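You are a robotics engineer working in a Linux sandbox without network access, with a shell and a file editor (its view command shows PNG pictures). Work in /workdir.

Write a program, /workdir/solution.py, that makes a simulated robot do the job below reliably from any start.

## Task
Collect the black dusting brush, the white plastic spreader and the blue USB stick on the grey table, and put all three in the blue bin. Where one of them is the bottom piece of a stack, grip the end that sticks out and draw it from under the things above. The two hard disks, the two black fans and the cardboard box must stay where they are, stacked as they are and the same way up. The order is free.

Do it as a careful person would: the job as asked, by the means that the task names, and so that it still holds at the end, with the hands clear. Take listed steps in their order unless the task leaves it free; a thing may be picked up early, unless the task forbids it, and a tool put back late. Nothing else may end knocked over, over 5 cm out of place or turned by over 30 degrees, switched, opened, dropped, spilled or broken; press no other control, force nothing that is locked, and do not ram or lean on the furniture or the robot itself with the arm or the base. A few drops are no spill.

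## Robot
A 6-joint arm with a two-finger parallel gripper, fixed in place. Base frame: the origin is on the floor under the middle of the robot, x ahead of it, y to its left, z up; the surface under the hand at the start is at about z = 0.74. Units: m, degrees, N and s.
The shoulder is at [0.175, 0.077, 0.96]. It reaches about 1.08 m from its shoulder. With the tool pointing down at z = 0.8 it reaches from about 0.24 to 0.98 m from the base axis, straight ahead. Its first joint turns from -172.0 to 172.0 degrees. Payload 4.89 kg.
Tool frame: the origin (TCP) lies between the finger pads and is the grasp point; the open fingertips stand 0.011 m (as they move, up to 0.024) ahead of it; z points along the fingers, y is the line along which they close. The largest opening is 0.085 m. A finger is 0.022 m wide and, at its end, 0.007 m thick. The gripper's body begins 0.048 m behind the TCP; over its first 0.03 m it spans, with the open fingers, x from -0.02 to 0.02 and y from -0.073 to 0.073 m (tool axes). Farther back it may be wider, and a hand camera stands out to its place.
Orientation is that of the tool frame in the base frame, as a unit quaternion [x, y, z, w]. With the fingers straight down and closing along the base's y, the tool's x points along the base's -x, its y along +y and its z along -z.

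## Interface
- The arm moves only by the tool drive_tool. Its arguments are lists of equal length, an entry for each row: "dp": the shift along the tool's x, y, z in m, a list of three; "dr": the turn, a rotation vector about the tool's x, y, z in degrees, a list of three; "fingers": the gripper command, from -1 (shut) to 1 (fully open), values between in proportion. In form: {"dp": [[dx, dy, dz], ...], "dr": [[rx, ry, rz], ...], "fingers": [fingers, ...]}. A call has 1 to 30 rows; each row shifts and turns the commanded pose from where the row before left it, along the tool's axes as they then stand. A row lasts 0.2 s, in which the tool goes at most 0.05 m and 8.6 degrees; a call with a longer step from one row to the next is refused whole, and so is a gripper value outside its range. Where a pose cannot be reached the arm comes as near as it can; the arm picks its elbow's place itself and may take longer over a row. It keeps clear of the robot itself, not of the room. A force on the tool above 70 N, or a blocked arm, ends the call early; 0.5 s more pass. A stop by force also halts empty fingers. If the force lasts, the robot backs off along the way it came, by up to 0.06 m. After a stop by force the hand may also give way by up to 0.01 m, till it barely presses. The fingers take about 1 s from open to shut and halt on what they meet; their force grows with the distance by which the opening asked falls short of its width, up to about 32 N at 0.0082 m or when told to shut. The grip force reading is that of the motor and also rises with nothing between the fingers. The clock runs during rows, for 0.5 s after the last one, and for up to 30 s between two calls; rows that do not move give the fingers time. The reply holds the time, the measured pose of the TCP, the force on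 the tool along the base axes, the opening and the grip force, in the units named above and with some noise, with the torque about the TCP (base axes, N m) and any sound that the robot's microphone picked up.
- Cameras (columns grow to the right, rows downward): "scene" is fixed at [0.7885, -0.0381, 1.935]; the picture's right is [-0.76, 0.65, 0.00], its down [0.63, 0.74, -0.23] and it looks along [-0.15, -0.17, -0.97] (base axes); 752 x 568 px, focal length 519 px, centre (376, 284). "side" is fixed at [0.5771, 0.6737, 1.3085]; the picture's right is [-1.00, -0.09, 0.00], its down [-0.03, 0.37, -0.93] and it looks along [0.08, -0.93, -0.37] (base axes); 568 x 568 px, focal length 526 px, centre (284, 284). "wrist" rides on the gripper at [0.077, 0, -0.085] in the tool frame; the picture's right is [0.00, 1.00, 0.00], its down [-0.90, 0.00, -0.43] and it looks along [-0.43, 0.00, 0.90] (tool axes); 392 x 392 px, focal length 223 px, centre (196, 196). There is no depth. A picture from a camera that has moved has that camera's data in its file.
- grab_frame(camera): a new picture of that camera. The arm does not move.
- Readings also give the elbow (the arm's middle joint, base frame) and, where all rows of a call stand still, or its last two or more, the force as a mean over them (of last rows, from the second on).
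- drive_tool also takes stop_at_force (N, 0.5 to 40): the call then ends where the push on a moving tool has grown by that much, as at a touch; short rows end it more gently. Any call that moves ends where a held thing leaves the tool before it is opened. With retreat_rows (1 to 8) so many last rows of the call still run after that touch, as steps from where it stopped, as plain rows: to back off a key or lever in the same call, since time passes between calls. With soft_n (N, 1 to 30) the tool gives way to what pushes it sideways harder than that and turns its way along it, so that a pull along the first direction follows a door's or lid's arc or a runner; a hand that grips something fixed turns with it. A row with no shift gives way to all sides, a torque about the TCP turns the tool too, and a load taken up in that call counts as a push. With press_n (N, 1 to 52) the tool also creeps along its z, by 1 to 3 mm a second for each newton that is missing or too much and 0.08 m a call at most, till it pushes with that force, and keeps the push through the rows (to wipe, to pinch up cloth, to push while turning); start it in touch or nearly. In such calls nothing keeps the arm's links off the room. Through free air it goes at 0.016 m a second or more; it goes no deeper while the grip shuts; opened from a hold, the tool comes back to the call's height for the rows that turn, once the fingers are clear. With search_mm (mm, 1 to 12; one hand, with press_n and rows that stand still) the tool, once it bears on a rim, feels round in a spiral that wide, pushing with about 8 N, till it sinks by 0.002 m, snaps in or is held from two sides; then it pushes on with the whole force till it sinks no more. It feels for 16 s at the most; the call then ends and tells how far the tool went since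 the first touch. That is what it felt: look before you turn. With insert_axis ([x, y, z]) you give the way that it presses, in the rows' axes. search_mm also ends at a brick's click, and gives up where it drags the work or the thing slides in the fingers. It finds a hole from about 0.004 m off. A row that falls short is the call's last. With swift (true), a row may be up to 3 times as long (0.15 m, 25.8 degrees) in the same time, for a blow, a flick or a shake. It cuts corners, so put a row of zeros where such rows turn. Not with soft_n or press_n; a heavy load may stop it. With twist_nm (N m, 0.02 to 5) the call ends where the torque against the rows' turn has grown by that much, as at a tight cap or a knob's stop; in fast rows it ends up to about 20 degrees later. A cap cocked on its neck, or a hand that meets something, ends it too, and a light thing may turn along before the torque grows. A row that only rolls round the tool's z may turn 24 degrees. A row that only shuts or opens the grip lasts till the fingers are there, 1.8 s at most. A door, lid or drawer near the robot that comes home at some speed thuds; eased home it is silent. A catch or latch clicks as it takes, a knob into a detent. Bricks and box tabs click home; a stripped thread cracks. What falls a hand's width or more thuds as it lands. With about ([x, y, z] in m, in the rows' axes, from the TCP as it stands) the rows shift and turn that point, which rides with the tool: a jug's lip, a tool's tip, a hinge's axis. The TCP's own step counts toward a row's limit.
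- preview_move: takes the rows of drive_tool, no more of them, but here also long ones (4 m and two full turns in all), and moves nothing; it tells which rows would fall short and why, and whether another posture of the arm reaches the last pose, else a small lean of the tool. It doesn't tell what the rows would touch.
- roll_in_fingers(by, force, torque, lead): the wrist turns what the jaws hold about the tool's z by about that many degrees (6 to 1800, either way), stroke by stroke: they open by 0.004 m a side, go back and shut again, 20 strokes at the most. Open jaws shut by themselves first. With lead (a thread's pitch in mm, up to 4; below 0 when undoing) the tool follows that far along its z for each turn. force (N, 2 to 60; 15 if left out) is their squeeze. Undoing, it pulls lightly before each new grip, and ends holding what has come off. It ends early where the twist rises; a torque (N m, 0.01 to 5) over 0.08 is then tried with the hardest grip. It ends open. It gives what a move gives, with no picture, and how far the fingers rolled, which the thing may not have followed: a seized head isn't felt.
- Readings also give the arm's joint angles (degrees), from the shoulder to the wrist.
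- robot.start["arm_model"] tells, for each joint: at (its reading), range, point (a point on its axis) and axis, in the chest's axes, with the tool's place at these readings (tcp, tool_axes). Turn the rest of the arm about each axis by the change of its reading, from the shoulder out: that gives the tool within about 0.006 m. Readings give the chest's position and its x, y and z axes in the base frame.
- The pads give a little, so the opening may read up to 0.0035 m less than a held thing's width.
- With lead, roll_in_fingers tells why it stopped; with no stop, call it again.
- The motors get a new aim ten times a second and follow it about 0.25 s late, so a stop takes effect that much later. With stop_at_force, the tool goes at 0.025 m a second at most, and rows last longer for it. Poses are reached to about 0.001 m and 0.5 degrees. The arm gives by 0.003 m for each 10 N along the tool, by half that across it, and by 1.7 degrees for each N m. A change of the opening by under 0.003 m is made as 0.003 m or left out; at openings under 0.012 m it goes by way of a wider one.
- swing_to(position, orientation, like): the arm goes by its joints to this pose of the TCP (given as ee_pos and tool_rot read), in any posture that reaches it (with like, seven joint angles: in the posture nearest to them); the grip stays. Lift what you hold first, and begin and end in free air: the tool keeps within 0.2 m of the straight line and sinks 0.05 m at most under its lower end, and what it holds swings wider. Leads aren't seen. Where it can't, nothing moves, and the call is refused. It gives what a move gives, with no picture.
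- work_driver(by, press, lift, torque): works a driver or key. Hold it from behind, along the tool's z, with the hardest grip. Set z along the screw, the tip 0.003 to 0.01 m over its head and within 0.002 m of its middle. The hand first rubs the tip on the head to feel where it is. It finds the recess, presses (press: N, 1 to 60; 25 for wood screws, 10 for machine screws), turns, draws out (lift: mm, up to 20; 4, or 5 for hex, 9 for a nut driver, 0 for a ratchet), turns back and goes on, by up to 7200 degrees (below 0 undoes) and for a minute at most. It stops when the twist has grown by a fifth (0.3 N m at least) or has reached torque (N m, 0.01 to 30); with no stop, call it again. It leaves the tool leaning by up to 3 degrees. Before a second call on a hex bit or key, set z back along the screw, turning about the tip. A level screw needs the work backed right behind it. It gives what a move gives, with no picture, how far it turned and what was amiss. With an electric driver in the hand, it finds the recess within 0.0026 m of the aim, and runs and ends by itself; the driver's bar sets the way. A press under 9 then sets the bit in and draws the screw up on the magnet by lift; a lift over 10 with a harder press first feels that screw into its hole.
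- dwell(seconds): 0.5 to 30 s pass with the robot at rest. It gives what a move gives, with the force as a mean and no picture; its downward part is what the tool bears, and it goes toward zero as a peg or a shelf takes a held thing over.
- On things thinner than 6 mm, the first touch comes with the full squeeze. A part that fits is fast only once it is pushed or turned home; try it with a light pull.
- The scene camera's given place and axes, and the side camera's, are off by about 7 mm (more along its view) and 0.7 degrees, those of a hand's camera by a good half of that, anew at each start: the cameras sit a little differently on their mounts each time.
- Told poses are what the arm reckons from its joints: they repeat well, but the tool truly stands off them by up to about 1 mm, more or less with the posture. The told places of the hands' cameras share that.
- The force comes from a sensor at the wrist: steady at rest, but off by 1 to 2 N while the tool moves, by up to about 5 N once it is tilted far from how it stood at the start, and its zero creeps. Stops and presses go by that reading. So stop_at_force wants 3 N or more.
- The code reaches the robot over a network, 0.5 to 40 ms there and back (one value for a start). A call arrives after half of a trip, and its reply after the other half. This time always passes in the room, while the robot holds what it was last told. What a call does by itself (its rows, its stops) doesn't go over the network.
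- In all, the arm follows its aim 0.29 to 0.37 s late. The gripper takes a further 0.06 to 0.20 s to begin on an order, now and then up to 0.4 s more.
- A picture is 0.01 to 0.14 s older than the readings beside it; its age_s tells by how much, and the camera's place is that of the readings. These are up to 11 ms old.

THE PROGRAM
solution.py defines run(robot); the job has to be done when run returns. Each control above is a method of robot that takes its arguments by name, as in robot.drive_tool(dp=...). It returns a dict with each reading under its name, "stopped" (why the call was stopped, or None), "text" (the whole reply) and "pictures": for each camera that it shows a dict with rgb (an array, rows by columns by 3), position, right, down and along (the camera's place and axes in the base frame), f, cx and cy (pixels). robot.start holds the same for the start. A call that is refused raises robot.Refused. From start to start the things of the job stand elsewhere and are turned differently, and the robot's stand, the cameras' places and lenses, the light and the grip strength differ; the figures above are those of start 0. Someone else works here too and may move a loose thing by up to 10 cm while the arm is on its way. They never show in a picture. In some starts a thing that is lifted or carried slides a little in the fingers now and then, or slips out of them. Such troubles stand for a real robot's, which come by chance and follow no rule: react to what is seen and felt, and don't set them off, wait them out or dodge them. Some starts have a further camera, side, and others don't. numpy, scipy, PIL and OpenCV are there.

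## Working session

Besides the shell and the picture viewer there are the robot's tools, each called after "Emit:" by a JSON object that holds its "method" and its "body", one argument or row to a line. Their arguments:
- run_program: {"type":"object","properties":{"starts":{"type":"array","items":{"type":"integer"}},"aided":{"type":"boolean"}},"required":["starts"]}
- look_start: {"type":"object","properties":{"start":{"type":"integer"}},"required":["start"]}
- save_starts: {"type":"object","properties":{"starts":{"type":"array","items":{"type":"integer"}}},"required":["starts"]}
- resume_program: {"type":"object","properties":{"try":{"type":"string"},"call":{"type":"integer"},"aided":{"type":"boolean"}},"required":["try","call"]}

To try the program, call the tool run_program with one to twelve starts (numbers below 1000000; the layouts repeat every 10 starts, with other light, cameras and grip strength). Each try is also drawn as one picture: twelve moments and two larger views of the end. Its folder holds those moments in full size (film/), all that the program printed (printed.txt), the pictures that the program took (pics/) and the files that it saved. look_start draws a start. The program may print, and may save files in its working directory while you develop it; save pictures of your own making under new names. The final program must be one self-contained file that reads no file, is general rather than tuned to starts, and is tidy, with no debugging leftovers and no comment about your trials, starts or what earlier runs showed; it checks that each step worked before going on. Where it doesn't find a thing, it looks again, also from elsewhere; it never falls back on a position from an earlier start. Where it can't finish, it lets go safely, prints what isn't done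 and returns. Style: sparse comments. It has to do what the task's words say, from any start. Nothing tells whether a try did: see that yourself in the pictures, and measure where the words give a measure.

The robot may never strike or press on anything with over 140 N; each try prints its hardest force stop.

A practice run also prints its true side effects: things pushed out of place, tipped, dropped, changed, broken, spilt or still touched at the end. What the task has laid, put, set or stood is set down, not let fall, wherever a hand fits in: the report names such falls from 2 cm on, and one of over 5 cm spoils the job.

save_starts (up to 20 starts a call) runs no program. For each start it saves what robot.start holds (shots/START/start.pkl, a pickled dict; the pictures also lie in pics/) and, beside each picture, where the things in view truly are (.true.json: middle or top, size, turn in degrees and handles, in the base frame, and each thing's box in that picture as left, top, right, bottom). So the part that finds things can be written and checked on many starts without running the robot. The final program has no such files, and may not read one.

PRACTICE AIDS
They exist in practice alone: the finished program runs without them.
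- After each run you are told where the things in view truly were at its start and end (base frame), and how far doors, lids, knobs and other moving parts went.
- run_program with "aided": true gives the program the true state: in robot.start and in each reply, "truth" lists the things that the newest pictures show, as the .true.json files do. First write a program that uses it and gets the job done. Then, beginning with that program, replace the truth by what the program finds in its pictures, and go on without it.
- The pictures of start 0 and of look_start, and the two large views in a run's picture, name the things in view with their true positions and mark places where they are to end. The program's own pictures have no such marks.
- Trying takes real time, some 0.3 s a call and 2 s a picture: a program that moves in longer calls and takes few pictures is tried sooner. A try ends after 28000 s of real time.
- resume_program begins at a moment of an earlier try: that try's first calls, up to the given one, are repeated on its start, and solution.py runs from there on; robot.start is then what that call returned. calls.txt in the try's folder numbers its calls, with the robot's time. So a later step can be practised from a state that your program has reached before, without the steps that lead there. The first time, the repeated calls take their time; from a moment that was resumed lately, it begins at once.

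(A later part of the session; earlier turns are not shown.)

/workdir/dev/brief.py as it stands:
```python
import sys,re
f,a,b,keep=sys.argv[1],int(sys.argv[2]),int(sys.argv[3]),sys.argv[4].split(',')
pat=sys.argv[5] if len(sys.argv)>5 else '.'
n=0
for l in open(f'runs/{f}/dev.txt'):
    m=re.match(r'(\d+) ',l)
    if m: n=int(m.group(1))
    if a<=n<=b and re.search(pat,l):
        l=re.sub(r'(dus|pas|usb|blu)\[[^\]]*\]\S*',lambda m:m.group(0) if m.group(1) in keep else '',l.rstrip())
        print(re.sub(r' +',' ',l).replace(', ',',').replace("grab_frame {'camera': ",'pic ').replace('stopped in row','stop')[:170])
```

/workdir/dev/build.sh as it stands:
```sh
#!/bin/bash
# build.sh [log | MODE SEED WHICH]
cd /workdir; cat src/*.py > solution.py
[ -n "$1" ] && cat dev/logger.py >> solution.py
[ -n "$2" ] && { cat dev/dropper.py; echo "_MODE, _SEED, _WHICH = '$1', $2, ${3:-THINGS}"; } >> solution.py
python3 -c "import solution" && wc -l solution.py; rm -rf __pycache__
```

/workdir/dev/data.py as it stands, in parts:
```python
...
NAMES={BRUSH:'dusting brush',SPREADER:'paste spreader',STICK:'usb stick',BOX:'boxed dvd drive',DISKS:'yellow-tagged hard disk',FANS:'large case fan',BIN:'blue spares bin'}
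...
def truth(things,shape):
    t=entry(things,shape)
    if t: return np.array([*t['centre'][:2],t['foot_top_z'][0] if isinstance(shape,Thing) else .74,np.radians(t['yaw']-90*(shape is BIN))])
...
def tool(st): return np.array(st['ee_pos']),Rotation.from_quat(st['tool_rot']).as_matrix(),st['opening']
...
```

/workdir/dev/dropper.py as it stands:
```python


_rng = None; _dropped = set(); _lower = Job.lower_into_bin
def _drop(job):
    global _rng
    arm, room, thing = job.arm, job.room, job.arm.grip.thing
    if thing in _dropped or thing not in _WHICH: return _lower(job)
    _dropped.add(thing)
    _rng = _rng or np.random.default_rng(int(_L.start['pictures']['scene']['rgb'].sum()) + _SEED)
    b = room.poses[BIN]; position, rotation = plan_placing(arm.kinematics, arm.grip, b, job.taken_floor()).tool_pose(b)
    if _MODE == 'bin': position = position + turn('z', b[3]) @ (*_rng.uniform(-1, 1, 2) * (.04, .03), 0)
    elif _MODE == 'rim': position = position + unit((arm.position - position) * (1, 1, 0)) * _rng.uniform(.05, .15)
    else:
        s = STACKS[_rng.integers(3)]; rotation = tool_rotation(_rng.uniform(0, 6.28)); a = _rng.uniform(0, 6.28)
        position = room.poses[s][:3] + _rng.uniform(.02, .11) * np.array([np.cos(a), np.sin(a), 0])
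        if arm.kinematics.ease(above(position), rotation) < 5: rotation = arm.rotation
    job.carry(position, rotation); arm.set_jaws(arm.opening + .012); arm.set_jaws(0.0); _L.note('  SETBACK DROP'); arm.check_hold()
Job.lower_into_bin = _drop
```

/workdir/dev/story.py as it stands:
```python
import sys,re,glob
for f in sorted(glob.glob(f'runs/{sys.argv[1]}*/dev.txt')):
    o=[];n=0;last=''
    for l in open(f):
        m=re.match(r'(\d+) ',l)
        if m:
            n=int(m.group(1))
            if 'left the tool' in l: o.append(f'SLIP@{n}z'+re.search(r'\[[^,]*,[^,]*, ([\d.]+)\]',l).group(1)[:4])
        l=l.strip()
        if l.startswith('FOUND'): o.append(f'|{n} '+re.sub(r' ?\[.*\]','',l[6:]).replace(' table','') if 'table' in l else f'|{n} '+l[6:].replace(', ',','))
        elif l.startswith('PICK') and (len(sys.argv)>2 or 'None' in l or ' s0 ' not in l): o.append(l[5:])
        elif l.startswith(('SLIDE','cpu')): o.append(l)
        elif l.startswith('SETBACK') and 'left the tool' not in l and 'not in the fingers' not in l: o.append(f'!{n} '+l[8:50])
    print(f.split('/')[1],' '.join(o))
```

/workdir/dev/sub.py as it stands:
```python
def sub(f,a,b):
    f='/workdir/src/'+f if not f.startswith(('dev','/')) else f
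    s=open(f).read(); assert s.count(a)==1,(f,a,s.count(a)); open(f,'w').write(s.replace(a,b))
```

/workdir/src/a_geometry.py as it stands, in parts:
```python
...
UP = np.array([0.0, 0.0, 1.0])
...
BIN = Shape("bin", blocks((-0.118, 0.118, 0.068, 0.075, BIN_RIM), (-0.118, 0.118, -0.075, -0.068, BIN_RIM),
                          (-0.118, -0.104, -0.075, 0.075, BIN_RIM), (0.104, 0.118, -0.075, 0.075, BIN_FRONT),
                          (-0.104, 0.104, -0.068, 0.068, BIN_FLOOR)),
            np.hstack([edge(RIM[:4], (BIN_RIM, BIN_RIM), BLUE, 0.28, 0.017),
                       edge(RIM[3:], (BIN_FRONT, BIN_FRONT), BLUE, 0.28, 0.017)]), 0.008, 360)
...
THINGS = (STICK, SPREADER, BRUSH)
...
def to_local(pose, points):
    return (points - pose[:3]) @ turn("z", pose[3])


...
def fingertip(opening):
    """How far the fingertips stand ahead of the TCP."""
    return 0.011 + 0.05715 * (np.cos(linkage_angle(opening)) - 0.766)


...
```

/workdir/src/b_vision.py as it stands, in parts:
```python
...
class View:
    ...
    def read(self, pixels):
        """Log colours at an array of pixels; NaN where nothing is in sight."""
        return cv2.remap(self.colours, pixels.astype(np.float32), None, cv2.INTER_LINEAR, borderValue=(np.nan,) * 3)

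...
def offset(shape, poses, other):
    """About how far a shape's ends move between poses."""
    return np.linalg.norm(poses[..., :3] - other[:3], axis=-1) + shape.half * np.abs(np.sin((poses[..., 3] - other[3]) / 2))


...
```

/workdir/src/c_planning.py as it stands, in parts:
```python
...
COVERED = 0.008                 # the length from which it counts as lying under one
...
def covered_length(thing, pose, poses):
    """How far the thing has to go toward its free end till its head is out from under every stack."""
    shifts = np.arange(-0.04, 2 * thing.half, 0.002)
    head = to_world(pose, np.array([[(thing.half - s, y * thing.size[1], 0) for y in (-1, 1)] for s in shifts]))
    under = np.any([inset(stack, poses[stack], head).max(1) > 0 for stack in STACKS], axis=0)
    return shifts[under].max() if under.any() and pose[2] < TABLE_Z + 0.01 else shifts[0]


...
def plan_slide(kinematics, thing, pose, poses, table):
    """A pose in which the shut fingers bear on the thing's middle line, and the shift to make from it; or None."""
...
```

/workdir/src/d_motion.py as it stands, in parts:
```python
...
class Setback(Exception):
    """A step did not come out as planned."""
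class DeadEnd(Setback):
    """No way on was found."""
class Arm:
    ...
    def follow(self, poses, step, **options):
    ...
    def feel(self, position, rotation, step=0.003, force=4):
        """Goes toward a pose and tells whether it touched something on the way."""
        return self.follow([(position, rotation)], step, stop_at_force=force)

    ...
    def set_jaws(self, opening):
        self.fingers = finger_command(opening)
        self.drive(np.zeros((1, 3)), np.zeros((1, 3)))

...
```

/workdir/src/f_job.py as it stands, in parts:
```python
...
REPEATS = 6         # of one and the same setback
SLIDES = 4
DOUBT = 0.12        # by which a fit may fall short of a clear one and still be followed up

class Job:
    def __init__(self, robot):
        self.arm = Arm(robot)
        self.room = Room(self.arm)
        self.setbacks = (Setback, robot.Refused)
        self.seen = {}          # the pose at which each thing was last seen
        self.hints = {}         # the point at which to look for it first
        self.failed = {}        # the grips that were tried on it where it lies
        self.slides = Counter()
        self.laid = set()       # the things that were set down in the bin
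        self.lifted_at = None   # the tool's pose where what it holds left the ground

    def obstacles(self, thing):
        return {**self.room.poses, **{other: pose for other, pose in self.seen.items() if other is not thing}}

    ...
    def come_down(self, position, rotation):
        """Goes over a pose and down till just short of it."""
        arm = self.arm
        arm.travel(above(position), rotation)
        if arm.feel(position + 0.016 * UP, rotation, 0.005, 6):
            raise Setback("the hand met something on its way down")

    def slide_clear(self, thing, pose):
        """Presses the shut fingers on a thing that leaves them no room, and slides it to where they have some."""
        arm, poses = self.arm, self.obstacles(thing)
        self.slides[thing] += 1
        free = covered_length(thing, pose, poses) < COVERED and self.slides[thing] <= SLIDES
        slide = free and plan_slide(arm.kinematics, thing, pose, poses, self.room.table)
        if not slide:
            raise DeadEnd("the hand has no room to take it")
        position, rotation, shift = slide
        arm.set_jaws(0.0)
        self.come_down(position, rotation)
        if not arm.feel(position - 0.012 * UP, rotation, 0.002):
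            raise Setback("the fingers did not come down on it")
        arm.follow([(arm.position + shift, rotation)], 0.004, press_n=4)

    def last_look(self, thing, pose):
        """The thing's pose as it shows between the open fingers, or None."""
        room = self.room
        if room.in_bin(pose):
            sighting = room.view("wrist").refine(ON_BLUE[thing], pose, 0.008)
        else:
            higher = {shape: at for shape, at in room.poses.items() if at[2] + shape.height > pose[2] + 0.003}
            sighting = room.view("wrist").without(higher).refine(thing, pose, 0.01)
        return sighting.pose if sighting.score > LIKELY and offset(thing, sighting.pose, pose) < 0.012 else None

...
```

```bash
cd /workdir && python3 dev/story.py 016 | cut -c1-800; python3 dev/brief.py 016_start32 110 149 dus,blu '^\d+ \d|SETBACK|PICK|SLIDE' | cut -c1-150 | tail -32
```

```text
016_start30 |5 USB !17 DROP |20 USB BIN [40,21] 92 |40 USB BIN [-27,-24] -133 laid |42 spr !57 DROP |60 spr BIN [29,-2] 159 None SLIDE True |70 spr BIN [29,-2] 159 0.029 h0 p16 s-45 o0.067 d0.000 c22.0 !76 the fingers did not come down beside it |80 spr BIN [29,-2] 159 -0.017 h0 p8 s-35 o0.036 d0.000 c13.5 |98 spr BIN [-59,23] 135 laid |100 dus !114 DROP |117 dus BIN [12,-17] 150 None SLIDE True |128 dus BIN [13,10] 148 None SLIDE True |138 dus BIN [-10,3] 147 0.032 h0 p24 s-12 o0.047 d0.000 c10.5 |156 dus BIN [33,3] 149 laid cpu 37
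016_start32 |5 USB !19 DROP |22 USB BIN [88,19] -83 None SLIDE True |32 USB BIN [35,20] -68 -0.009 h180 p16 s-12 o0.045 d0.000 c1.7 |50 USB BIN [-37,23] -92 laid |52 spr !66 DROP |69 spr |88 spr BIN [30,10] -121 laid |90 dus !104 DROP |107 dus BIN [17,-28] 174 None SLIDE True |117 dus BIN [15,-26] 174 None SLIDE True |127 dus BIN [15,-10] 175 None SLIDE True !131 the hand met something on its way down |135 dus BIN [15,-12] 175 None SLIDE True |145 dus BIN [6,-32] 153 None !145 the hand has no room to take it |147 dus BIN [5,-32] 153 None !147 the hand has no room to take it cpu 41
016_start33 |5 USB !9 it is no longer between the fingers |13 USB !25 DROP |28 USB 0.002 h180 p32 s12 o0.034 d0.000 c11.6 |46 USB BIN [-26,-22] 41 laid |48 spr !63 DROP |68 spr |87 spr BIN [42,-22] 35 laid |89 dus !103 DROP |108 dus |127 dus BIN [-24,7] -145 laid cpu 18
016_start35 |5 USB !20 DROP |23 USB BIN [-56,36] 36 None SLIDE True |32 USB BIN [-23,31] 35 -0.009 h0 p8 s24 o0.04 d0.000 c6.5 |50 USB BIN [22,-32] -38 laid |52 spr !66 DROP |69 spr BIN [-62,-14] 8 0.029 h180 p16 s24 o0.038 d0.000 c13.0 |82 spr BIN [-58,-18] 11 -0.003 h180 p24 s24 o0.041 d0.000 c13.8 |101 spr BIN [57,-11] 137 laid |103 dus !116 DROP |121 dus |140 dus BIN [-31,-5] 41 laid cpu 21
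016_start36 |5 USB !18 DROP |21 USB 0.002 h180 p24 s12 o0.045 d0.000 c8.5 |39 USB BIN [-20,-19] 44 laid |41 spr !57 DROP |60 spr |78 spr BIN [60,-19] -49 laid |80 dus !94 DROP |97 dus BIN [17,-29] 179 None SLIDE True |108 dus BIN [15,-3] 179 None SLIDE True |118 dus BIN [15,-21] 179 -0.028 h180 p24 s-45 o0.063 d0.000 c18.8 |137 dus BIN [27,32] -7 laid cpu 30
016_start38 |5 USB !19 DROP |22 USB SLIP@32z0.93 |35 USB BIN [14,7] 70 -0.018 h180 p8 s12 o0.045 d0.000 c4.3 |54 USB BIN [-56,-9] 145 laid |56 spr !70 DROP |73 spr |91 spr BIN [45,-17] 36 laid |93 dus !106 DROP |111 dus SLIP@120z0.89 |124 dus |142 dus BIN [15,4] -35 laid cpu 20
121 310.9 rows 1 G [0.9737,-0.1301,0.7939] [1.4,-0.9,0.7] 0.0 24.0 dus[0.968,-0.148,0.75]37/7 blu[0.997,-0.157,0.802]-47/0 
122 313.7 rows 17 G [0.9729,-0.1297,0.7779] [1.1,-0.9,1.0] 0.0 24.4 stop 11: the force on the tool changed dus[0.968,-0.148,0.75]37/7 blu[0.997,-0.157
123 316.4 rows 10 [0.9934,-0.1504,0.778] [-1.4,0.9,4.3] 0.0 24.1 dus[0.989,-0.168,0.75]40/7 blu[1.005,-0.166,0.802]-46/0 
124 318.0 rows 5 [0.9933,-0.1504,0.8418] [1.0,-0.7,-0.9] 0.0 24.4 dus[0.989,-0.168,0.75]40/7 blu[1.005,-0.166,0.802]-46/0 
125 320.1 rows 1 [0.9933,-0.1504,0.8418] [1.1,-0.7,-1.2] 0.0851 0.2 dus[0.989,-0.168,0.75]40/7 blu[1.005,-0.166,0.802]-46/0 
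126 325.0 rows 21 [0.9197,-0.1571,1.0333] [-0.3,0.2,-1.1] 0.0851 0.0 dus[0.989,-0.168,0.75]40/7 blu[1.005,-0.166,0.802]-46/0 
 PICK None
 SLIDE True
128 331.6 rows 1 [0.9197,-0.1571,1.0333] [0.1,0.3,-0.8] 0.0 27.1 dus[0.989,-0.168,0.75]40/7 blu[1.005,-0.166,0.802]-46/0 
129 338.2 rows 30 [0.985,-0.1507,0.9657] [0.1,-0.7,-0.9] 0.0 27.5 dus[0.989,-0.168,0.75]40/7 blu[1.005,-0.166,0.802]-46/0 
130 342.1 rows 16 [1.0157,-0.1483,0.9354] [-0.3,-0.1,-1.5] 0.0 27.5 dus[0.989,-0.168,0.75]40/7 blu[1.005,-0.166,0.802]-46/0 
131 348.6 rows 30 G [1.0164,-0.1456,0.8021] [1.4,-0.8,1.2] 0.0 27.6 stop 30: the force on the tool changed dus[0.989,-0.168,0.75]40/7 blu[1.005,-0.166
 SETBACK the hand met something on its way down
132 350.9 rows 8 [1.0162,-0.1456,0.935] [0.1,-1.0,-1.5] 0.0 27.4 dus[0.989,-0.168,0.75]40/7 blu[1.005,-0.166,0.802]-46/0 
133 352.9 rows 1 [1.0162,-0.1456,0.9349] [0.3,-0.6,-1.5] 0.0851 0.1 dus[0.989,-0.168,0.75]40/7 blu[1.005,-0.166,0.802]-46/0 
134 354.8 rows 6 [0.9362,-0.1333,1.0338] [0.2,-0.7,-1.0] 0.0851 0.1 dus[0.989,-0.168,0.75]40/7 blu[1.005,-0.166,0.802]-46/0 
 PICK None
 SLIDE True
136 361.2 rows 1 [0.9363,-0.1333,1.0337] [0.2,-0.5,-0.9] 0.0 26.7 dus[0.989,-0.168,0.75]40/7 blu[1.005,-0.166,0.802]-46/0 
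137 367.5 rows 28 [0.9651,-0.1808,0.9341] [0.8,-0.5,-0.4] 0.0 26.3 dus[0.989,-0.168,0.75]40/7 blu[1.005,-0.166,0.802]-46/0 
138 374.2 rows 30 G [0.9668,-0.1822,0.793] [0.2,-0.8,-0.1] 0.0 26.1 dus[0.989,-0.168,0.75]40/7 blu[1.005,-0.166,0.802]-46/0 
139 375.1 rows 1 G [0.9668,-0.1822,0.7931] [0.4,-0.4,0.1] 0.0 26.4 dus[0.989,-0.168,0.75]40/7 blu[1.005,-0.166,0.802]-46/0 
140 377.9 rows 17 G [0.9659,-0.1815,0.778] [0.4,-0.5,0.6] 0.0 26.1 stop 12: the force on the tool changed dus[0.989,-0.168,0.75]40/7 blu[1.005,-0.166,
141 379.8 rows 6 [0.9703,-0.1679,0.7771] [0.5,-1.5,-0.5] 0.0 26.5 dus[0.992,-0.154,0.749]41/3 blu[1.005,-0.166,0.802]-46/0 
142 382.3 rows 9 [0.9712,-0.1683,0.9344] [0.8,-0.9,-1.0] 0.0 26.6 dus[0.982,-0.148,0.749]20/4 blu[1.005,-0.166,0.802]-46/0 
143 384.1 rows 1 [0.9712,-0.1683,0.9344] [0.5,-1.0,-0.7] 0.0851 0.0 dus[0.98,-0.146,0.749]18/5 blu[1.005,-0.166,0.802]-46/0 
144 388.6 rows 19 [0.9291,-0.1679,1.0329] [-0.2,-0.4,-0.7] 0.0851 0.0 dus[0.98,-0.146,0.749]18/4 blu[1.005,-0.166,0.802]-46/0 
 PICK None
 SETBACK the hand has no room to take it
146 391.0 rows 3 [0.929,-0.1663,1.0329] [0.3,-0.9,-0.5] 0.0851 0.0 dus[0.98,-0.146,0.749]18/4 blu[1.005,-0.166,0.802]-46/0 
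 PICK None
 SETBACK the hand has no room to take it
```

```bash
cd /workdir && cat > dev/t_slides.py <<'E'
exec(open('dev/data.py').read())
for f in sorted(sum([glob.glob(f'runs/{p}*/log.pkl') for p in sys.argv[1:]],[])):
    L=pickle.load(open(f,'rb')); T={}; prev=None
    for i,(n,k,r) in enumerate(L):
        before=dict(T)
        for t in r.get('truth',[]): T[t['name']]=t
        if 'press_n' in k:
            d=np.array(r['ee_pos'])-prev['ee_pos']; R=tool(r)[1]; tip=np.array(prev['ee_pos'])+R[:,2]*fingertip(0.)
            near=min((t for t in THINGS if NAMES[t] in before),key=lambda t:np.linalg.norm(np.array(before[NAMES[t]]['centre'])[:2]-tip[:2])-t.half/2)
            mv=lambda s:np.array(T[NAMES[s]]['centre'])-before[NAMES[s]]['centre']
            tp=truth(list(before.values()),near)
            face=np.array(list(product((-0.011, 0.011), (-0.007, 0.007), [fingertip(0.0)])))@R.T+prev['ee_pos']; low=face[face[:,2]<face[:,2].min()+.001].mean(0)
            print(f[5:16],i,near.name[:3],'lean',round(np.degrees(np.arccos(-R[2,2]))),'at',np.round(to_local(np.append(tp[:2],(.744,tp[3])),low)*1e3),'tool',round(np.linalg.norm(d[:2])*1e3),'thing',round(np.linalg.norm(mv(near)[:2])*1e3),'bin',round(np.linalg.norm(mv(BIN)[:2])*1e3),'F0',prev['ft_force'][2],'F',r['ft_force'],'tilt',before[NAMES[near]]['tilt'])
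        if 'ee_pos' in r: prev=r
E
python3 dev/t_slides.py 015 016 014_start4 014_start8
```

```text
014_start4/ 190 spr lean 0 at [33. 11.  2.] tool 40 thing 38 bin 13 F0 0.5 F [-2.6, 0.9, 4.6] tilt 0
014_start4/ 200 spr lean 10 at [13. -1. 21.] tool 54 thing 48 bin 45 F0 1.8 F [-1.7, -0.3, 2.6] tilt 0
014_start4/ 219 spr lean 10 at [6. 0. 5.] tool 9 thing 9 bin 0 F0 1.4 F [-0.9, 0.2, 3.8] tilt 0
014_start8/ 76 spr lean 10 at [-13. -14.   3.] tool 53 thing 51 bin 26 F0 1.6 F [-1.9, 1.5, 3.8] tilt 0
014_start8/ 146 dus lean 10 at [-28. -12.   6.] tool 31 thing 31 bin 0 F0 1.3 F [-0.2, 0.9, 4.5] tilt 0
014_start8/ 176 dus lean 10 at [ -8. -11.   7.] tool 37 thing 27 bin 12 F0 0.9 F [2.0, -0.1, 4.2] tilt 0
014_start8/ 200 dus lean 10 at [-39.   7.   7.] tool 36 thing 36 bin 9 F0 2.0 F [2.3, 1.0, 4.7] tilt 0
015_start20 63 spr lean 20 at [-5.  1.  4.] tool 48 thing 48 bin 0 F0 1.5 F [-1.8, -0.4, 4.4] tilt 0
016_start30 66 spr lean 10 at [-16.  -3.   5.] tool 36 thing 10 bin 10 F0 1.6 F [-1.0, 1.0, 3.9] tilt 180
016_start30 124 dus lean 10 at [17. -1. 12.] tool 37 thing 27 bin 0 F0 1.0 F [0.1, 0.3, 2.6] tilt 19
016_start30 134 dus lean 10 at [ 1. -3.  8.] tool 30 thing 24 bin 2 F0 0.2 F [-2.3, -1.6, 3.6] tilt 0
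016_start32 28 USB lean 30 at [-10.  12.   7.] tool 47 thing 47 bin 0 F0 -0.2 F [-3.6, -0.8, 4.9] tilt 0
016_start32 113 dus lean 10 at [19.  5. 21.] tool 42 thing 38 bin 38 F0 0.0 F [-1.8, 1.3, 2.6] tilt 8
016_start32 123 dus lean 20 at [19.  3.  8.] tool 29 thing 29 bin 12 F0 1.0 F [-1.4, 0.9, 4.3] tilt 7
016_start32 141 dus lean 10 at [-29.   4.   9.] tool 14 thing 14 bin 0 F0 0.6 F [0.5, -1.5, -0.5] tilt 7
016_start35 28 USB lean 30 at [-6.  1.  8.] tool 33 thing 33 bin 0 F0 -0.8 F [-1.6, -1.1, 8.7] tilt 0
016_start36 104 dus lean 10 at [-3.  2. 14.] tool 24 thing 24 bin 0 F0 0.7 F [0.7, 1.3, 4.5] tilt 6
016_start36 114 dus lean 10 at [ 1. -3. 15.] tool 18 thing 18 bin 0 F0 1.3 F [-1.1, -1.4, 3.1] tilt 6
```

```bash
cd /workdir && python3 - <<'E'
exec(open('dev/sub.py').read())
s=open('src/f_job.py').read()
a=s.index('    def slide_clear('); b=s.index('    def last_look(')
open('src/f_job.py','w').write(s[:a]+'''    def slide_clear(self, thing, pose):
        """Presses the shut fingers on a thing that leaves them no room, and slides it to where they have some."""
        arm, poses = self.arm, self.obstacles(thing)
        bin_poses = self.slides.setdefault(thing, [])
        if bin_poses and (len(bin_poses) >= SLIDES or offset(BIN, poses[BIN], bin_poses[0]) > 0.015):
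            raise DeadEnd("sliding it does not help")
        free = covered_length(thing, pose, poses) < COVERED
        slide = free and plan_slide(arm.kinematics, thing, pose, poses, self.room.table)
        if not slide:
            raise DeadEnd("the hand has no room to take it")
        position, rotation, shift = slide
        arm.set_jaws(0.0)
        self.come_down(position, rotation)
        if not arm.feel(position - 0.012 * UP, rotation, 0.002) or arm.position[2] > position[2] + 0.01:
            raise Setback("the fingers did not come down on it")
        bin_poses.append(poses[BIN])
        arm.follow([(arm.position + shift * min(1, STROKE / np.linalg.norm(shift)), rotation)], 0.004, press_n=4)

'''+s[b:])
sub('f_job.py','SLIDES = 4\n','SLIDES = 5\nSTROKE = 0.035      # the longest slide, short in case the bin goes along\n')
sub('f_job.py','        self.slides = Counter()\n','        self.slides = {}        # where the bin stood each time that it was slid\n')
E
dev/build.sh stack 2
```

```text
1327 solution.py
```

Emit:
{"method": "run_program", "body": {
  "starts": [41,44,47,48,49],
  "aided": true
}}

```text
start 41: the program ran to its end; ended at 437 s after 184 calls; force stops 0; side effects: none; picture: runs/017_start41/film.png
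truly, at the start (base frame, m): dusting brush middle [0.763, -0.467, 0.744], turned -135.0 degrees; blue spares bin middle [1.011, -0.114, 0.802], turned 34.0 degrees; paste spreader middle [0.601, -0.29, 0.743], turned -135.0 degrees; usb stick middle [0.474, -0.559, 0.744], turned -135.0 degrees; white-tagged hard disk middle [0.672, -0.559, 0.779], turned -135.0 degrees; yellow-tagged hard disk middle [0.671, -0.558, 0.753], turned -135.0 degrees; large case fan middle [0.544, -0.346, 0.753], turned -135.0 degrees; small case fan middle [0.544, -0.347, 0.776], turned -135.0 degrees; boxed dvd drive middle [0.389, -0.643, 0.767], turned -135.0 degrees; computer mouse middle [0.672, -0.106, 0.759], turned -135.0 degrees; small fan rotor middle [0.544, -0.347, 0.777], turned to 0.0 degrees (shut 0.0, open 360.0); large fan rotor middle [0.544, -0.346, 0.754], turned to 0.0 degrees (shut 0.0, open 360.0)
truly, at the end (base frame, m): dusting brush middle [1.031, -0.073, 0.757], turned 127.0 degrees; blue spares bin middle [1.011, -0.114, 0.802], turned 34.0 degrees; paste spreader middle [1.024, -0.127, 0.746], turned -170.0 degrees; usb stick middle [1.019, -0.089, 0.748], turned -166.0 degrees; white-tagged hard disk middle [0.672, -0.559, 0.779], turned -135.0 degrees; yellow-tagged hard disk middle [0.671, -0.558, 0.753], turned -135.0 degrees; large case fan middle [0.544, -0.347, 0.752], turned -135.0 degrees; small case fan middle [0.544, -0.348, 0.775], turned -135.0 degrees; boxed dvd drive middle [0.389, -0.643, 0.767], turned -135.0 degrees; computer mouse middle [0.672, -0.106, 0.759], turned -135.0 degrees
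truly, parts that move: small fan rotor turns from 0 (shut) to 360 (open) degrees: 0 at the start, -3.4 to 0 on the way, -3.4 at the end; large fan rotor turns from 0 (shut) to 360 (open) degrees: 0 at the start, 0 to 0.1 on the way, 0.1 at the end
USB stick: it is not in the fingers
USB stick: it is not in the fingers
spreader: it is not in the fingers
spreader: it is not in the fingers
spreader: it is not in the fingers
spreader: it is not in the fingers
dusting brush: it is not in the fingers
dusting brush: it is not in the fingers
Done: all three lie in the bin.

start 44: the program ran to its end; ended at 718 s after 365 calls; force stops 0; side effects: none; picture: runs/017_start44/film.png
truly, at the start (base frame, m): dusting brush middle [0.728, -0.432, 0.744], turned -135.0 degrees; blue spares bin middle [0.967, 0.022, 0.802], turned 14.0 degrees; paste spreader middle [0.565, -0.255, 0.743], turned -135.0 degrees; usb stick middle [0.439, -0.523, 0.744], turned -135.0 degrees; white-tagged hard disk middle [0.637, -0.523, 0.779], turned -135.0 degrees; yellow-tagged hard disk middle [0.636, -0.523, 0.753], turned -135.0 degrees; large case fan middle [0.509, -0.311, 0.753], turned -135.0 degrees; small case fan middle [0.509, -0.311, 0.776], turned -135.0 degrees; boxed dvd drive middle [0.354, -0.608, 0.767], turned -135.0 degrees; computer mouse middle [0.636, -0.071, 0.759], turned -135.0 degrees; small fan rotor middle [0.509, -0.311, 0.777], turned to 0.0 degrees (shut 0.0, open 360.0)
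truly, at the end (base frame, m): dusting brush middle [0.976, 0.012, 0.748], turned -110.0 degrees; blue spares bin middle [0.967, 0.022, 0.802], turned 14.0 degrees; paste spreader middle [0.996, -0.013, 0.746], turned -110.0 degrees; usb stick middle [0.974, 0.087, 0.748], turned -131.0 degrees; white-tagged hard disk middle [0.637, -0.523, 0.779], turned -135.0 degrees; yellow-tagged hard disk middle [0.636, -0.523, 0.753], turned -135.0 degrees; large case fan middle [0.509, -0.311, 0.752], turned -135.0 degrees; small case fan middle [0.507, -0.313, 0.775], turned -138.0 degrees; boxed dvd drive middle [0.354, -0.608, 0.767], turned -135.0 degrees; computer mouse middle [0.636, -0.071, 0.759], turned -135.0 degrees; small fan rotor middle [0.507, -0.313, 0.776], turned to 0.7 degrees (shut 0.0, open 360.0); large fan rotor middle [0.509, -0.311, 0.753], turned to -1.4 degrees (shut 0.0, open 360.0)
truly, parts that move: small fan rotor turns from 0 (shut) to 360 (open) degrees: 0 at the start, 0 to 0.7 on the way, 0.7 at the end; large fan rotor turns from 0 (shut) to 360 (open) degrees: 0 at the start, -1.4 to 0 on the way, -1.4 at the end
USB stick: it is not in the fingers
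USB stick: it is nowhere to be seen
USB stick: it is no longer between the fingers
USB stick: it is not in the fingers
USB stick: it is not in the fingers
USB stick: it is not in the fingers
USB stick: it is not in the fingers
spreader: it is not in the fingers
spreader: it is not in the fingers
dusting brush: it is not in the fingers
dusting brush: it is not in the fingers
dusting brush: it is not in the fingers
dusting brush: it is no longer between the fingers
dusting brush: it is not in the fingers
dusting brush: it is not in the fingers
Done: all three lie in the bin.

start 47: the program ran to its end; ended at 498 s after 244 calls; force stops 0; side effects: none; picture: runs/017_start47/film.png
truly, at the start (base frame, m): dusting brush middle [0.763, -0.397, 0.744], turned -135.0 degrees; blue spares bin middle [1.022, -0.124, 0.802], turned -50.0 degrees; paste spreader middle [0.6, -0.22, 0.743], turned -135.0 degrees; usb stick middle [0.474, -0.488, 0.744], turned -135.0 degrees; white-tagged hard disk middle [0.672, -0.488, 0.779], turned -135.0 degrees; yellow-tagged hard disk middle [0.671, -0.488, 0.753], turned -135.0 degrees; large case fan middle [0.544, -0.276, 0.753], turned -135.0 degrees; small case fan middle [0.544, -0.276, 0.776], turned -135.0 degrees; boxed dvd drive middle [0.389, -0.573, 0.767], turned -135.0 degrees
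truly, at the end (base frame, m): dusting brush middle [1.012, -0.151, 0.755], turned -164.0 degrees; blue spares bin middle [1.022, -0.124, 0.802], turned -50.0 degrees; paste spreader middle [1.03, -0.112, 0.746], turned 173.0 degrees; usb stick middle [1.035, -0.143, 0.748], turned -47.0 degrees; white-tagged hard disk middle [0.672, -0.488, 0.779], turned -135.0 degrees; yellow-tagged hard disk middle [0.671, -0.488, 0.753], turned -135.0 degrees; large case fan middle [0.543, -0.277, 0.752], turned -135.0 degrees; small case fan middle [0.541, -0.274, 0.775], turned -106.0 degrees; boxed dvd drive middle [0.389, -0.573, 0.767], turned -135.0 degrees; computer mouse middle [0.672, -0.035, 0.759], turned -135.0 degrees
truly, parts that move: small fan rotor turns from 0 (shut) to 360 (open) degrees: 0 at the start, 0 to 2.2 on the way, 2.2 at the end; large fan rotor turns from 0 (shut) to 360 (open) degrees: 0 at the start, -1.6 to 27.3 on the way, 27.3 at the end
USB stick: it is not in the fingers
USB stick: it is not in the fingers
spreader: it is not in the fingers
spreader: it is not in the fingers
dusting brush: it is not in the fingers
dusting brush: it is not in the fingers
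Done: all three lie in the bin.

start 48: the program ran to its end; ended at 406 s after 205 calls; force stops 0; side effects: none; picture: runs/017_start48/film.png
truly, at the start (base frame, m): dusting brush middle [0.786, 0.303, 0.744], turned -45.0 degrees; blue spares bin middle [0.583, 0.685, 0.802], turned 113.0 degrees; paste spreader middle [0.609, 0.141, 0.743], turned -45.0 degrees; usb stick middle [0.877, 0.014, 0.744], turned -45.0 degrees; white-tagged hard disk middle [0.877, 0.212, 0.779], turned -45.0 degrees; yellow-tagged hard disk middle [0.876, 0.212, 0.753], turned -45.0 degrees; large case fan middle [0.665, 0.085, 0.753], turned -45.0 degrees; small case fan middle [0.665, 0.085, 0.776], turned -45.0 degrees; boxed dvd drive middle [0.962, -0.071, 0.767], turned -45.0 degrees; computer mouse middle [0.424, 0.212, 0.759], turned -45.0 degrees
truly, at the end (base frame, m): dusting brush middle [0.602, 0.691, 0.748], turned 170.0 degrees; blue spares bin middle [0.583, 0.685, 0.802], turned 113.0 degrees; paste spreader middle [0.609, 0.718, 0.746], turned -12.0 degrees; usb stick middle [0.529, 0.677, 0.748], turned -21.0 degrees; white-tagged hard disk middle [0.877, 0.212, 0.779], turned -45.0 degrees; yellow-tagged hard disk middle [0.876, 0.212, 0.753], turned -45.0 degrees; large case fan middle [0.665, 0.084, 0.752], turned -45.0 degrees; small case fan middle [0.664, 0.082, 0.775], turned -32.0 degrees; boxed dvd drive middle [0.962, -0.071, 0.767], turned -45.0 degrees; computer mouse middle [0.424, 0.212, 0.759], turned -45.0 degrees; small fan rotor middle [0.664, 0.082, 0.776], turned to 0.7 degrees (shut 0.0, open 360.0); large fan rotor middle [0.665, 0.084, 0.753], turned to 13.3 degrees (shut 0.0, open 360.0)
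truly, parts that move: small fan rotor turns from 0 (shut) to 360 (open) degrees: 0 at the start, 0 to 0.7 on the way, 0.7 at the end; large fan rotor turns from 0 (shut) to 360 (open) degrees: 0 at the start, -0.1 to 24.1 on the way, 13.3 at the end
USB stick: it is no longer between the fingers
USB stick: it is not in the fingers
USB stick: it is not in the fingers
spreader: it is not in the fingers
spreader: it is not in the fingers
dusting brush: it is not in the fingers
dusting brush: it is no longer between the fingers
Done: all three lie in the bin.

start 49: the program ran to its end; ended at 398 s after 213 calls; force stops 0; side effects: none; picture: runs/017_start49/film.png
truly, at the start (base frame, m): dusting brush middle [0.692, -0.467, 0.744], turned -135.0 degrees; blue spares bin middle [0.87, -0.313, 0.802], turned 174.0 degrees; paste spreader middle [0.53, -0.29, 0.743], turned -135.0 degrees; usb stick middle [0.403, -0.559, 0.744], turned -135.0 degrees; white-tagged hard disk middle [0.601, -0.559, 0.779], turned -135.0 degrees; yellow-tagged hard disk middle [0.601, -0.558, 0.753], turned -135.0 degrees; large case fan middle [0.474, -0.347, 0.753], turned -135.0 degrees; small case fan middle [0.474, -0.347, 0.776], turned -135.0 degrees; boxed dvd drive middle [0.318, -0.643, 0.767], turned -135.0 degrees; small fan rotor middle [0.474, -0.347, 0.777], turned to 0.0 degrees (shut 0.0, open 360.0); large fan rotor middle [0.474, -0.347, 0.754], turned to 0.0 degrees (shut 0.0, open 360.0)
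truly, at the end (base frame, m): dusting brush middle [0.871, -0.293, 0.755], turned 111.0 degrees; blue spares bin middle [0.87, -0.313, 0.802], turned 174.0 degrees; paste spreader middle [0.885, -0.378, 0.746], turned -140.0 degrees; usb stick middle [0.896, -0.317, 0.748], turned 180.0 degrees; white-tagged hard disk middle [0.601, -0.559, 0.779], turned -135.0 degrees; yellow-tagged hard disk middle [0.601, -0.558, 0.753], turned -135.0 degrees; large case fan middle [0.474, -0.347, 0.752], turned -135.0 degrees; small case fan middle [0.473, -0.348, 0.775], turned -135.0 degrees; boxed dvd drive middle [0.318, -0.643, 0.767], turned -135.0 degrees; computer mouse middle [0.601, -0.106, 0.759], turned -135.0 degrees; small fan rotor middle [0.473, -0.348, 0.776], turned to 0.0 degrees (shut 0.0, open 360.0); large fan rotor middle [0.474, -0.347, 0.753], turned to 0.1 degrees (shut 0.0, open 360.0)
truly, parts that move: small fan rotor turns from 0 (shut) to 360 (open) degrees: 0 at the start, 0 to 0 on the way, 0 at the end; large fan rotor turns from 0 (shut) to 360 (open) degrees: 0 at the start, 0 to 0.1 on the way, 0.1 at the end
USB stick: it is not in the fingers
USB stick: it is no longer between the fingers
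spreader: it is not in the fingers
dusting brush: it is not in the fingers
Done: all three lie in the bin.
```

```bash
cd /workdir && python3 dev/story.py 017 | cut -c1-900; python3 - <<'E'
import pickle
for run in ('017_start47','017_start48'):
    L=pickle.load(open(f'/workdir/runs/{run}/log.pkl','rb')); last=None; T={}
    for i,(n,k,r) in enumerate(L):
        for t in r.get('truth',[]): T[t['name']]=t
        y=T.get('small case fan',{}).get('yaw')
        if last is not None and abs(y-last)>2: print(run,i,n,r.get('ee_pos'),r.get('opening'),last,y,{k[:3]:(v['centre'],v['tilt']) for k,v in T.items() if k[:4] in('dust','past','usb ')})
        last=y
E
```

```text
017_start41 |5 USB SLIP@16z0.93 |19 USB SLIP@28z0.93 |31 USB |50 USB BIN [-14,16] -113 laid |52 spr !66 DROP |69 spr SLIP@80z0.93 |83 spr SLIP@92z0.93 |95 spr SLIP@105z0.93 |108 spr |127 spr BIN [19,2] -114 laid |129 dus !143 DROP |148 dus SLIP@159z0.89 |163 dus |181 dus BIN [-20,42] -175 laid cpu 35
017_start44 |5 USB !19 DROP !70 it is nowhere to be seen |122 USB !126 it is no longer between the fingers |130 USB SLIP@140z0.93 |145 USB SLIP@158z0.89 |162 USB BIN [-7,20] -95 SLIP@172z0.93 |175 USB BIN [77,21] 15 -0.009 h0 p24 s24 o0.04 d0.000 c7.8 SLIP@186z0.93 |189 USB BIN [5,27] -147 -0.009 h180 p32 s12 o0.034 d0.000 c5.6 |209 USB BIN [-60,22] -54 laid |211 spr SLIP@222z0.91 |226 spr !238 DROP |241 spr |260 spr BIN [43,20] -33 laid |262 dus !275 DROP |278 dus SLIP@287z0.88 |291 dus SLIP@301z0.93 |304 dus !308 it is no longer between the fingers |314 dus SLIP@323z0.91 |327 dus SLIP@337z0.93 |342 dus |360 dus BIN [13,7] -34 laid cpu 44
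017_start47 |5 USB !17 DROP |60 USB SLIP@69z0.93 |72 USB -0.018 h0 p32 s-12 o0.045 d0.000 c6.6 |92 USB BIN [24,51] -160 laid |94 spr !109 DROP |162 spr SLIP@171z0.93 |174 spr |193 spr BIN [-13,-4] -47 laid |195 dus !208 DROP |211 dus SLIP@220z0.93 |223 dus |241 dus BIN [22,16] -26 laid cpu 49
017_start48 |5 USB !9 it is no longer between the fingers |15 USB !27 DROP |72 USB -0.009 h180 p16 s-12 o0.045 d0.000 c1.7 SLIP@84z0.84 |88 USB BIN [7,-26] 102 |106 USB BIN [-53,11] -42 laid |108 spr SLIP@120z0.93 |123 spr SLIP@133z0.93 |136 spr |154 spr BIN [37,21] -34 laid |156 dus !169 DROP |172 dus !177 it is no longer between the fingers |181 dus |200 dus BIN [21,-2] 147 laid cpu 25
017_start49 |5 USB !18 DROP |62 USB !65 it is no longer between the fingers |110 USB |127 USB BIN [1,-23] 99 laid |129 spr !143 DROP |146 spr None SLIDE True |156 spr -0.017 h180 p16 s-12 o0.035 d0.000 c1.7 |174 spr BIN [-61,-21] 136 laid |176 dus !189 DROP |192 dus -0.06 h0 p0 s-24 o0.055 d0.000 c10.4 |210 dus BIN [15,-2] 28 laid cpu 33
017_start47 104 drive_tool [0.6071, -0.2143, 0.7812] 0.008 -134.0 -122.0 {'dus': ([0.763, -0.397, 0.744], 0), 'pas': ([0.599, -0.221, 0.754], 14), 'usb': ([1.035, -0.143, 0.748], 180)}
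017_start47 105 drive_tool [0.637, -0.1844, 0.7808] 0.008 -122.0 -106.0 {'dus': ([0.763, -0.397, 0.744], 0), 'pas': ([0.629, -0.191, 0.753], 15), 'usb': ([1.035, -0.143, 0.748], 180)}
017_start48 168 drive_tool [0.6878, 0.181, 0.9356] 0.0325 -45.0 -21.0 {'dus': ([0.722, 0.18, 0.768], 18), 'pas': ([0.609, 0.718, 0.746], 0), 'usb': ([0.529, 0.677, 0.748], 0)}
017_start48 169 drive_tool [0.6878, 0.181, 0.9356] 0.0 -21.0 -29.0 {'dus': ([0.725, 0.185, 0.76], 14), 'pas': ([0.609, 0.718, 0.746], 0), 'usb': ([0.529, 0.677, 0.748], 0)}
017_start48 170 drive_tool [0.6878, 0.181, 0.9356] 0.0848 -29.0 -32.0 {'dus': ([0.738, 0.187, 0.757], 10), 'pas': ([0.609, 0.718, 0.746], 0), 'usb': ([0.529, 0.677, 0.748], 0)}
```

```bash
cd /workdir && ls && ls runs 2>/dev/null | tail -20 && wc -l src/*.py && cat dev/build.sh
```

```text
dev
old
pics
runs
shots
solution.py
src
start0
015_start21
015_start22
015_start23
015_start24
015_start25
015_start26
015_start27
015_start28
015_start29
016_start30
016_start32
016_start33
016_start35
016_start36
016_start38
017_start41
017_start44
017_start47
017_start48
017_start49
  268 src/a_geometry.py
  176 src/b_vision.py
  262 src/c_planning.py
  133 src/d_motion.py
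  147 src/e_room.py
  261 src/f_job.py
 1247 total
#!/bin/bash
# build.sh [log | MODE SEED WHICH]
cd /workdir; cat src/*.py > solution.py
[ -n "$1" ] && cat dev/logger.py >> solution.py
[ -n "$2" ] && { cat dev/dropper.py; echo "_MODE, _SEED, _WHICH = '$1', $2, ${3:-THINGS}"; } >> solution.py
python3 -c "import solution" && wc -l solution.py; rm -rf __pycache__
```

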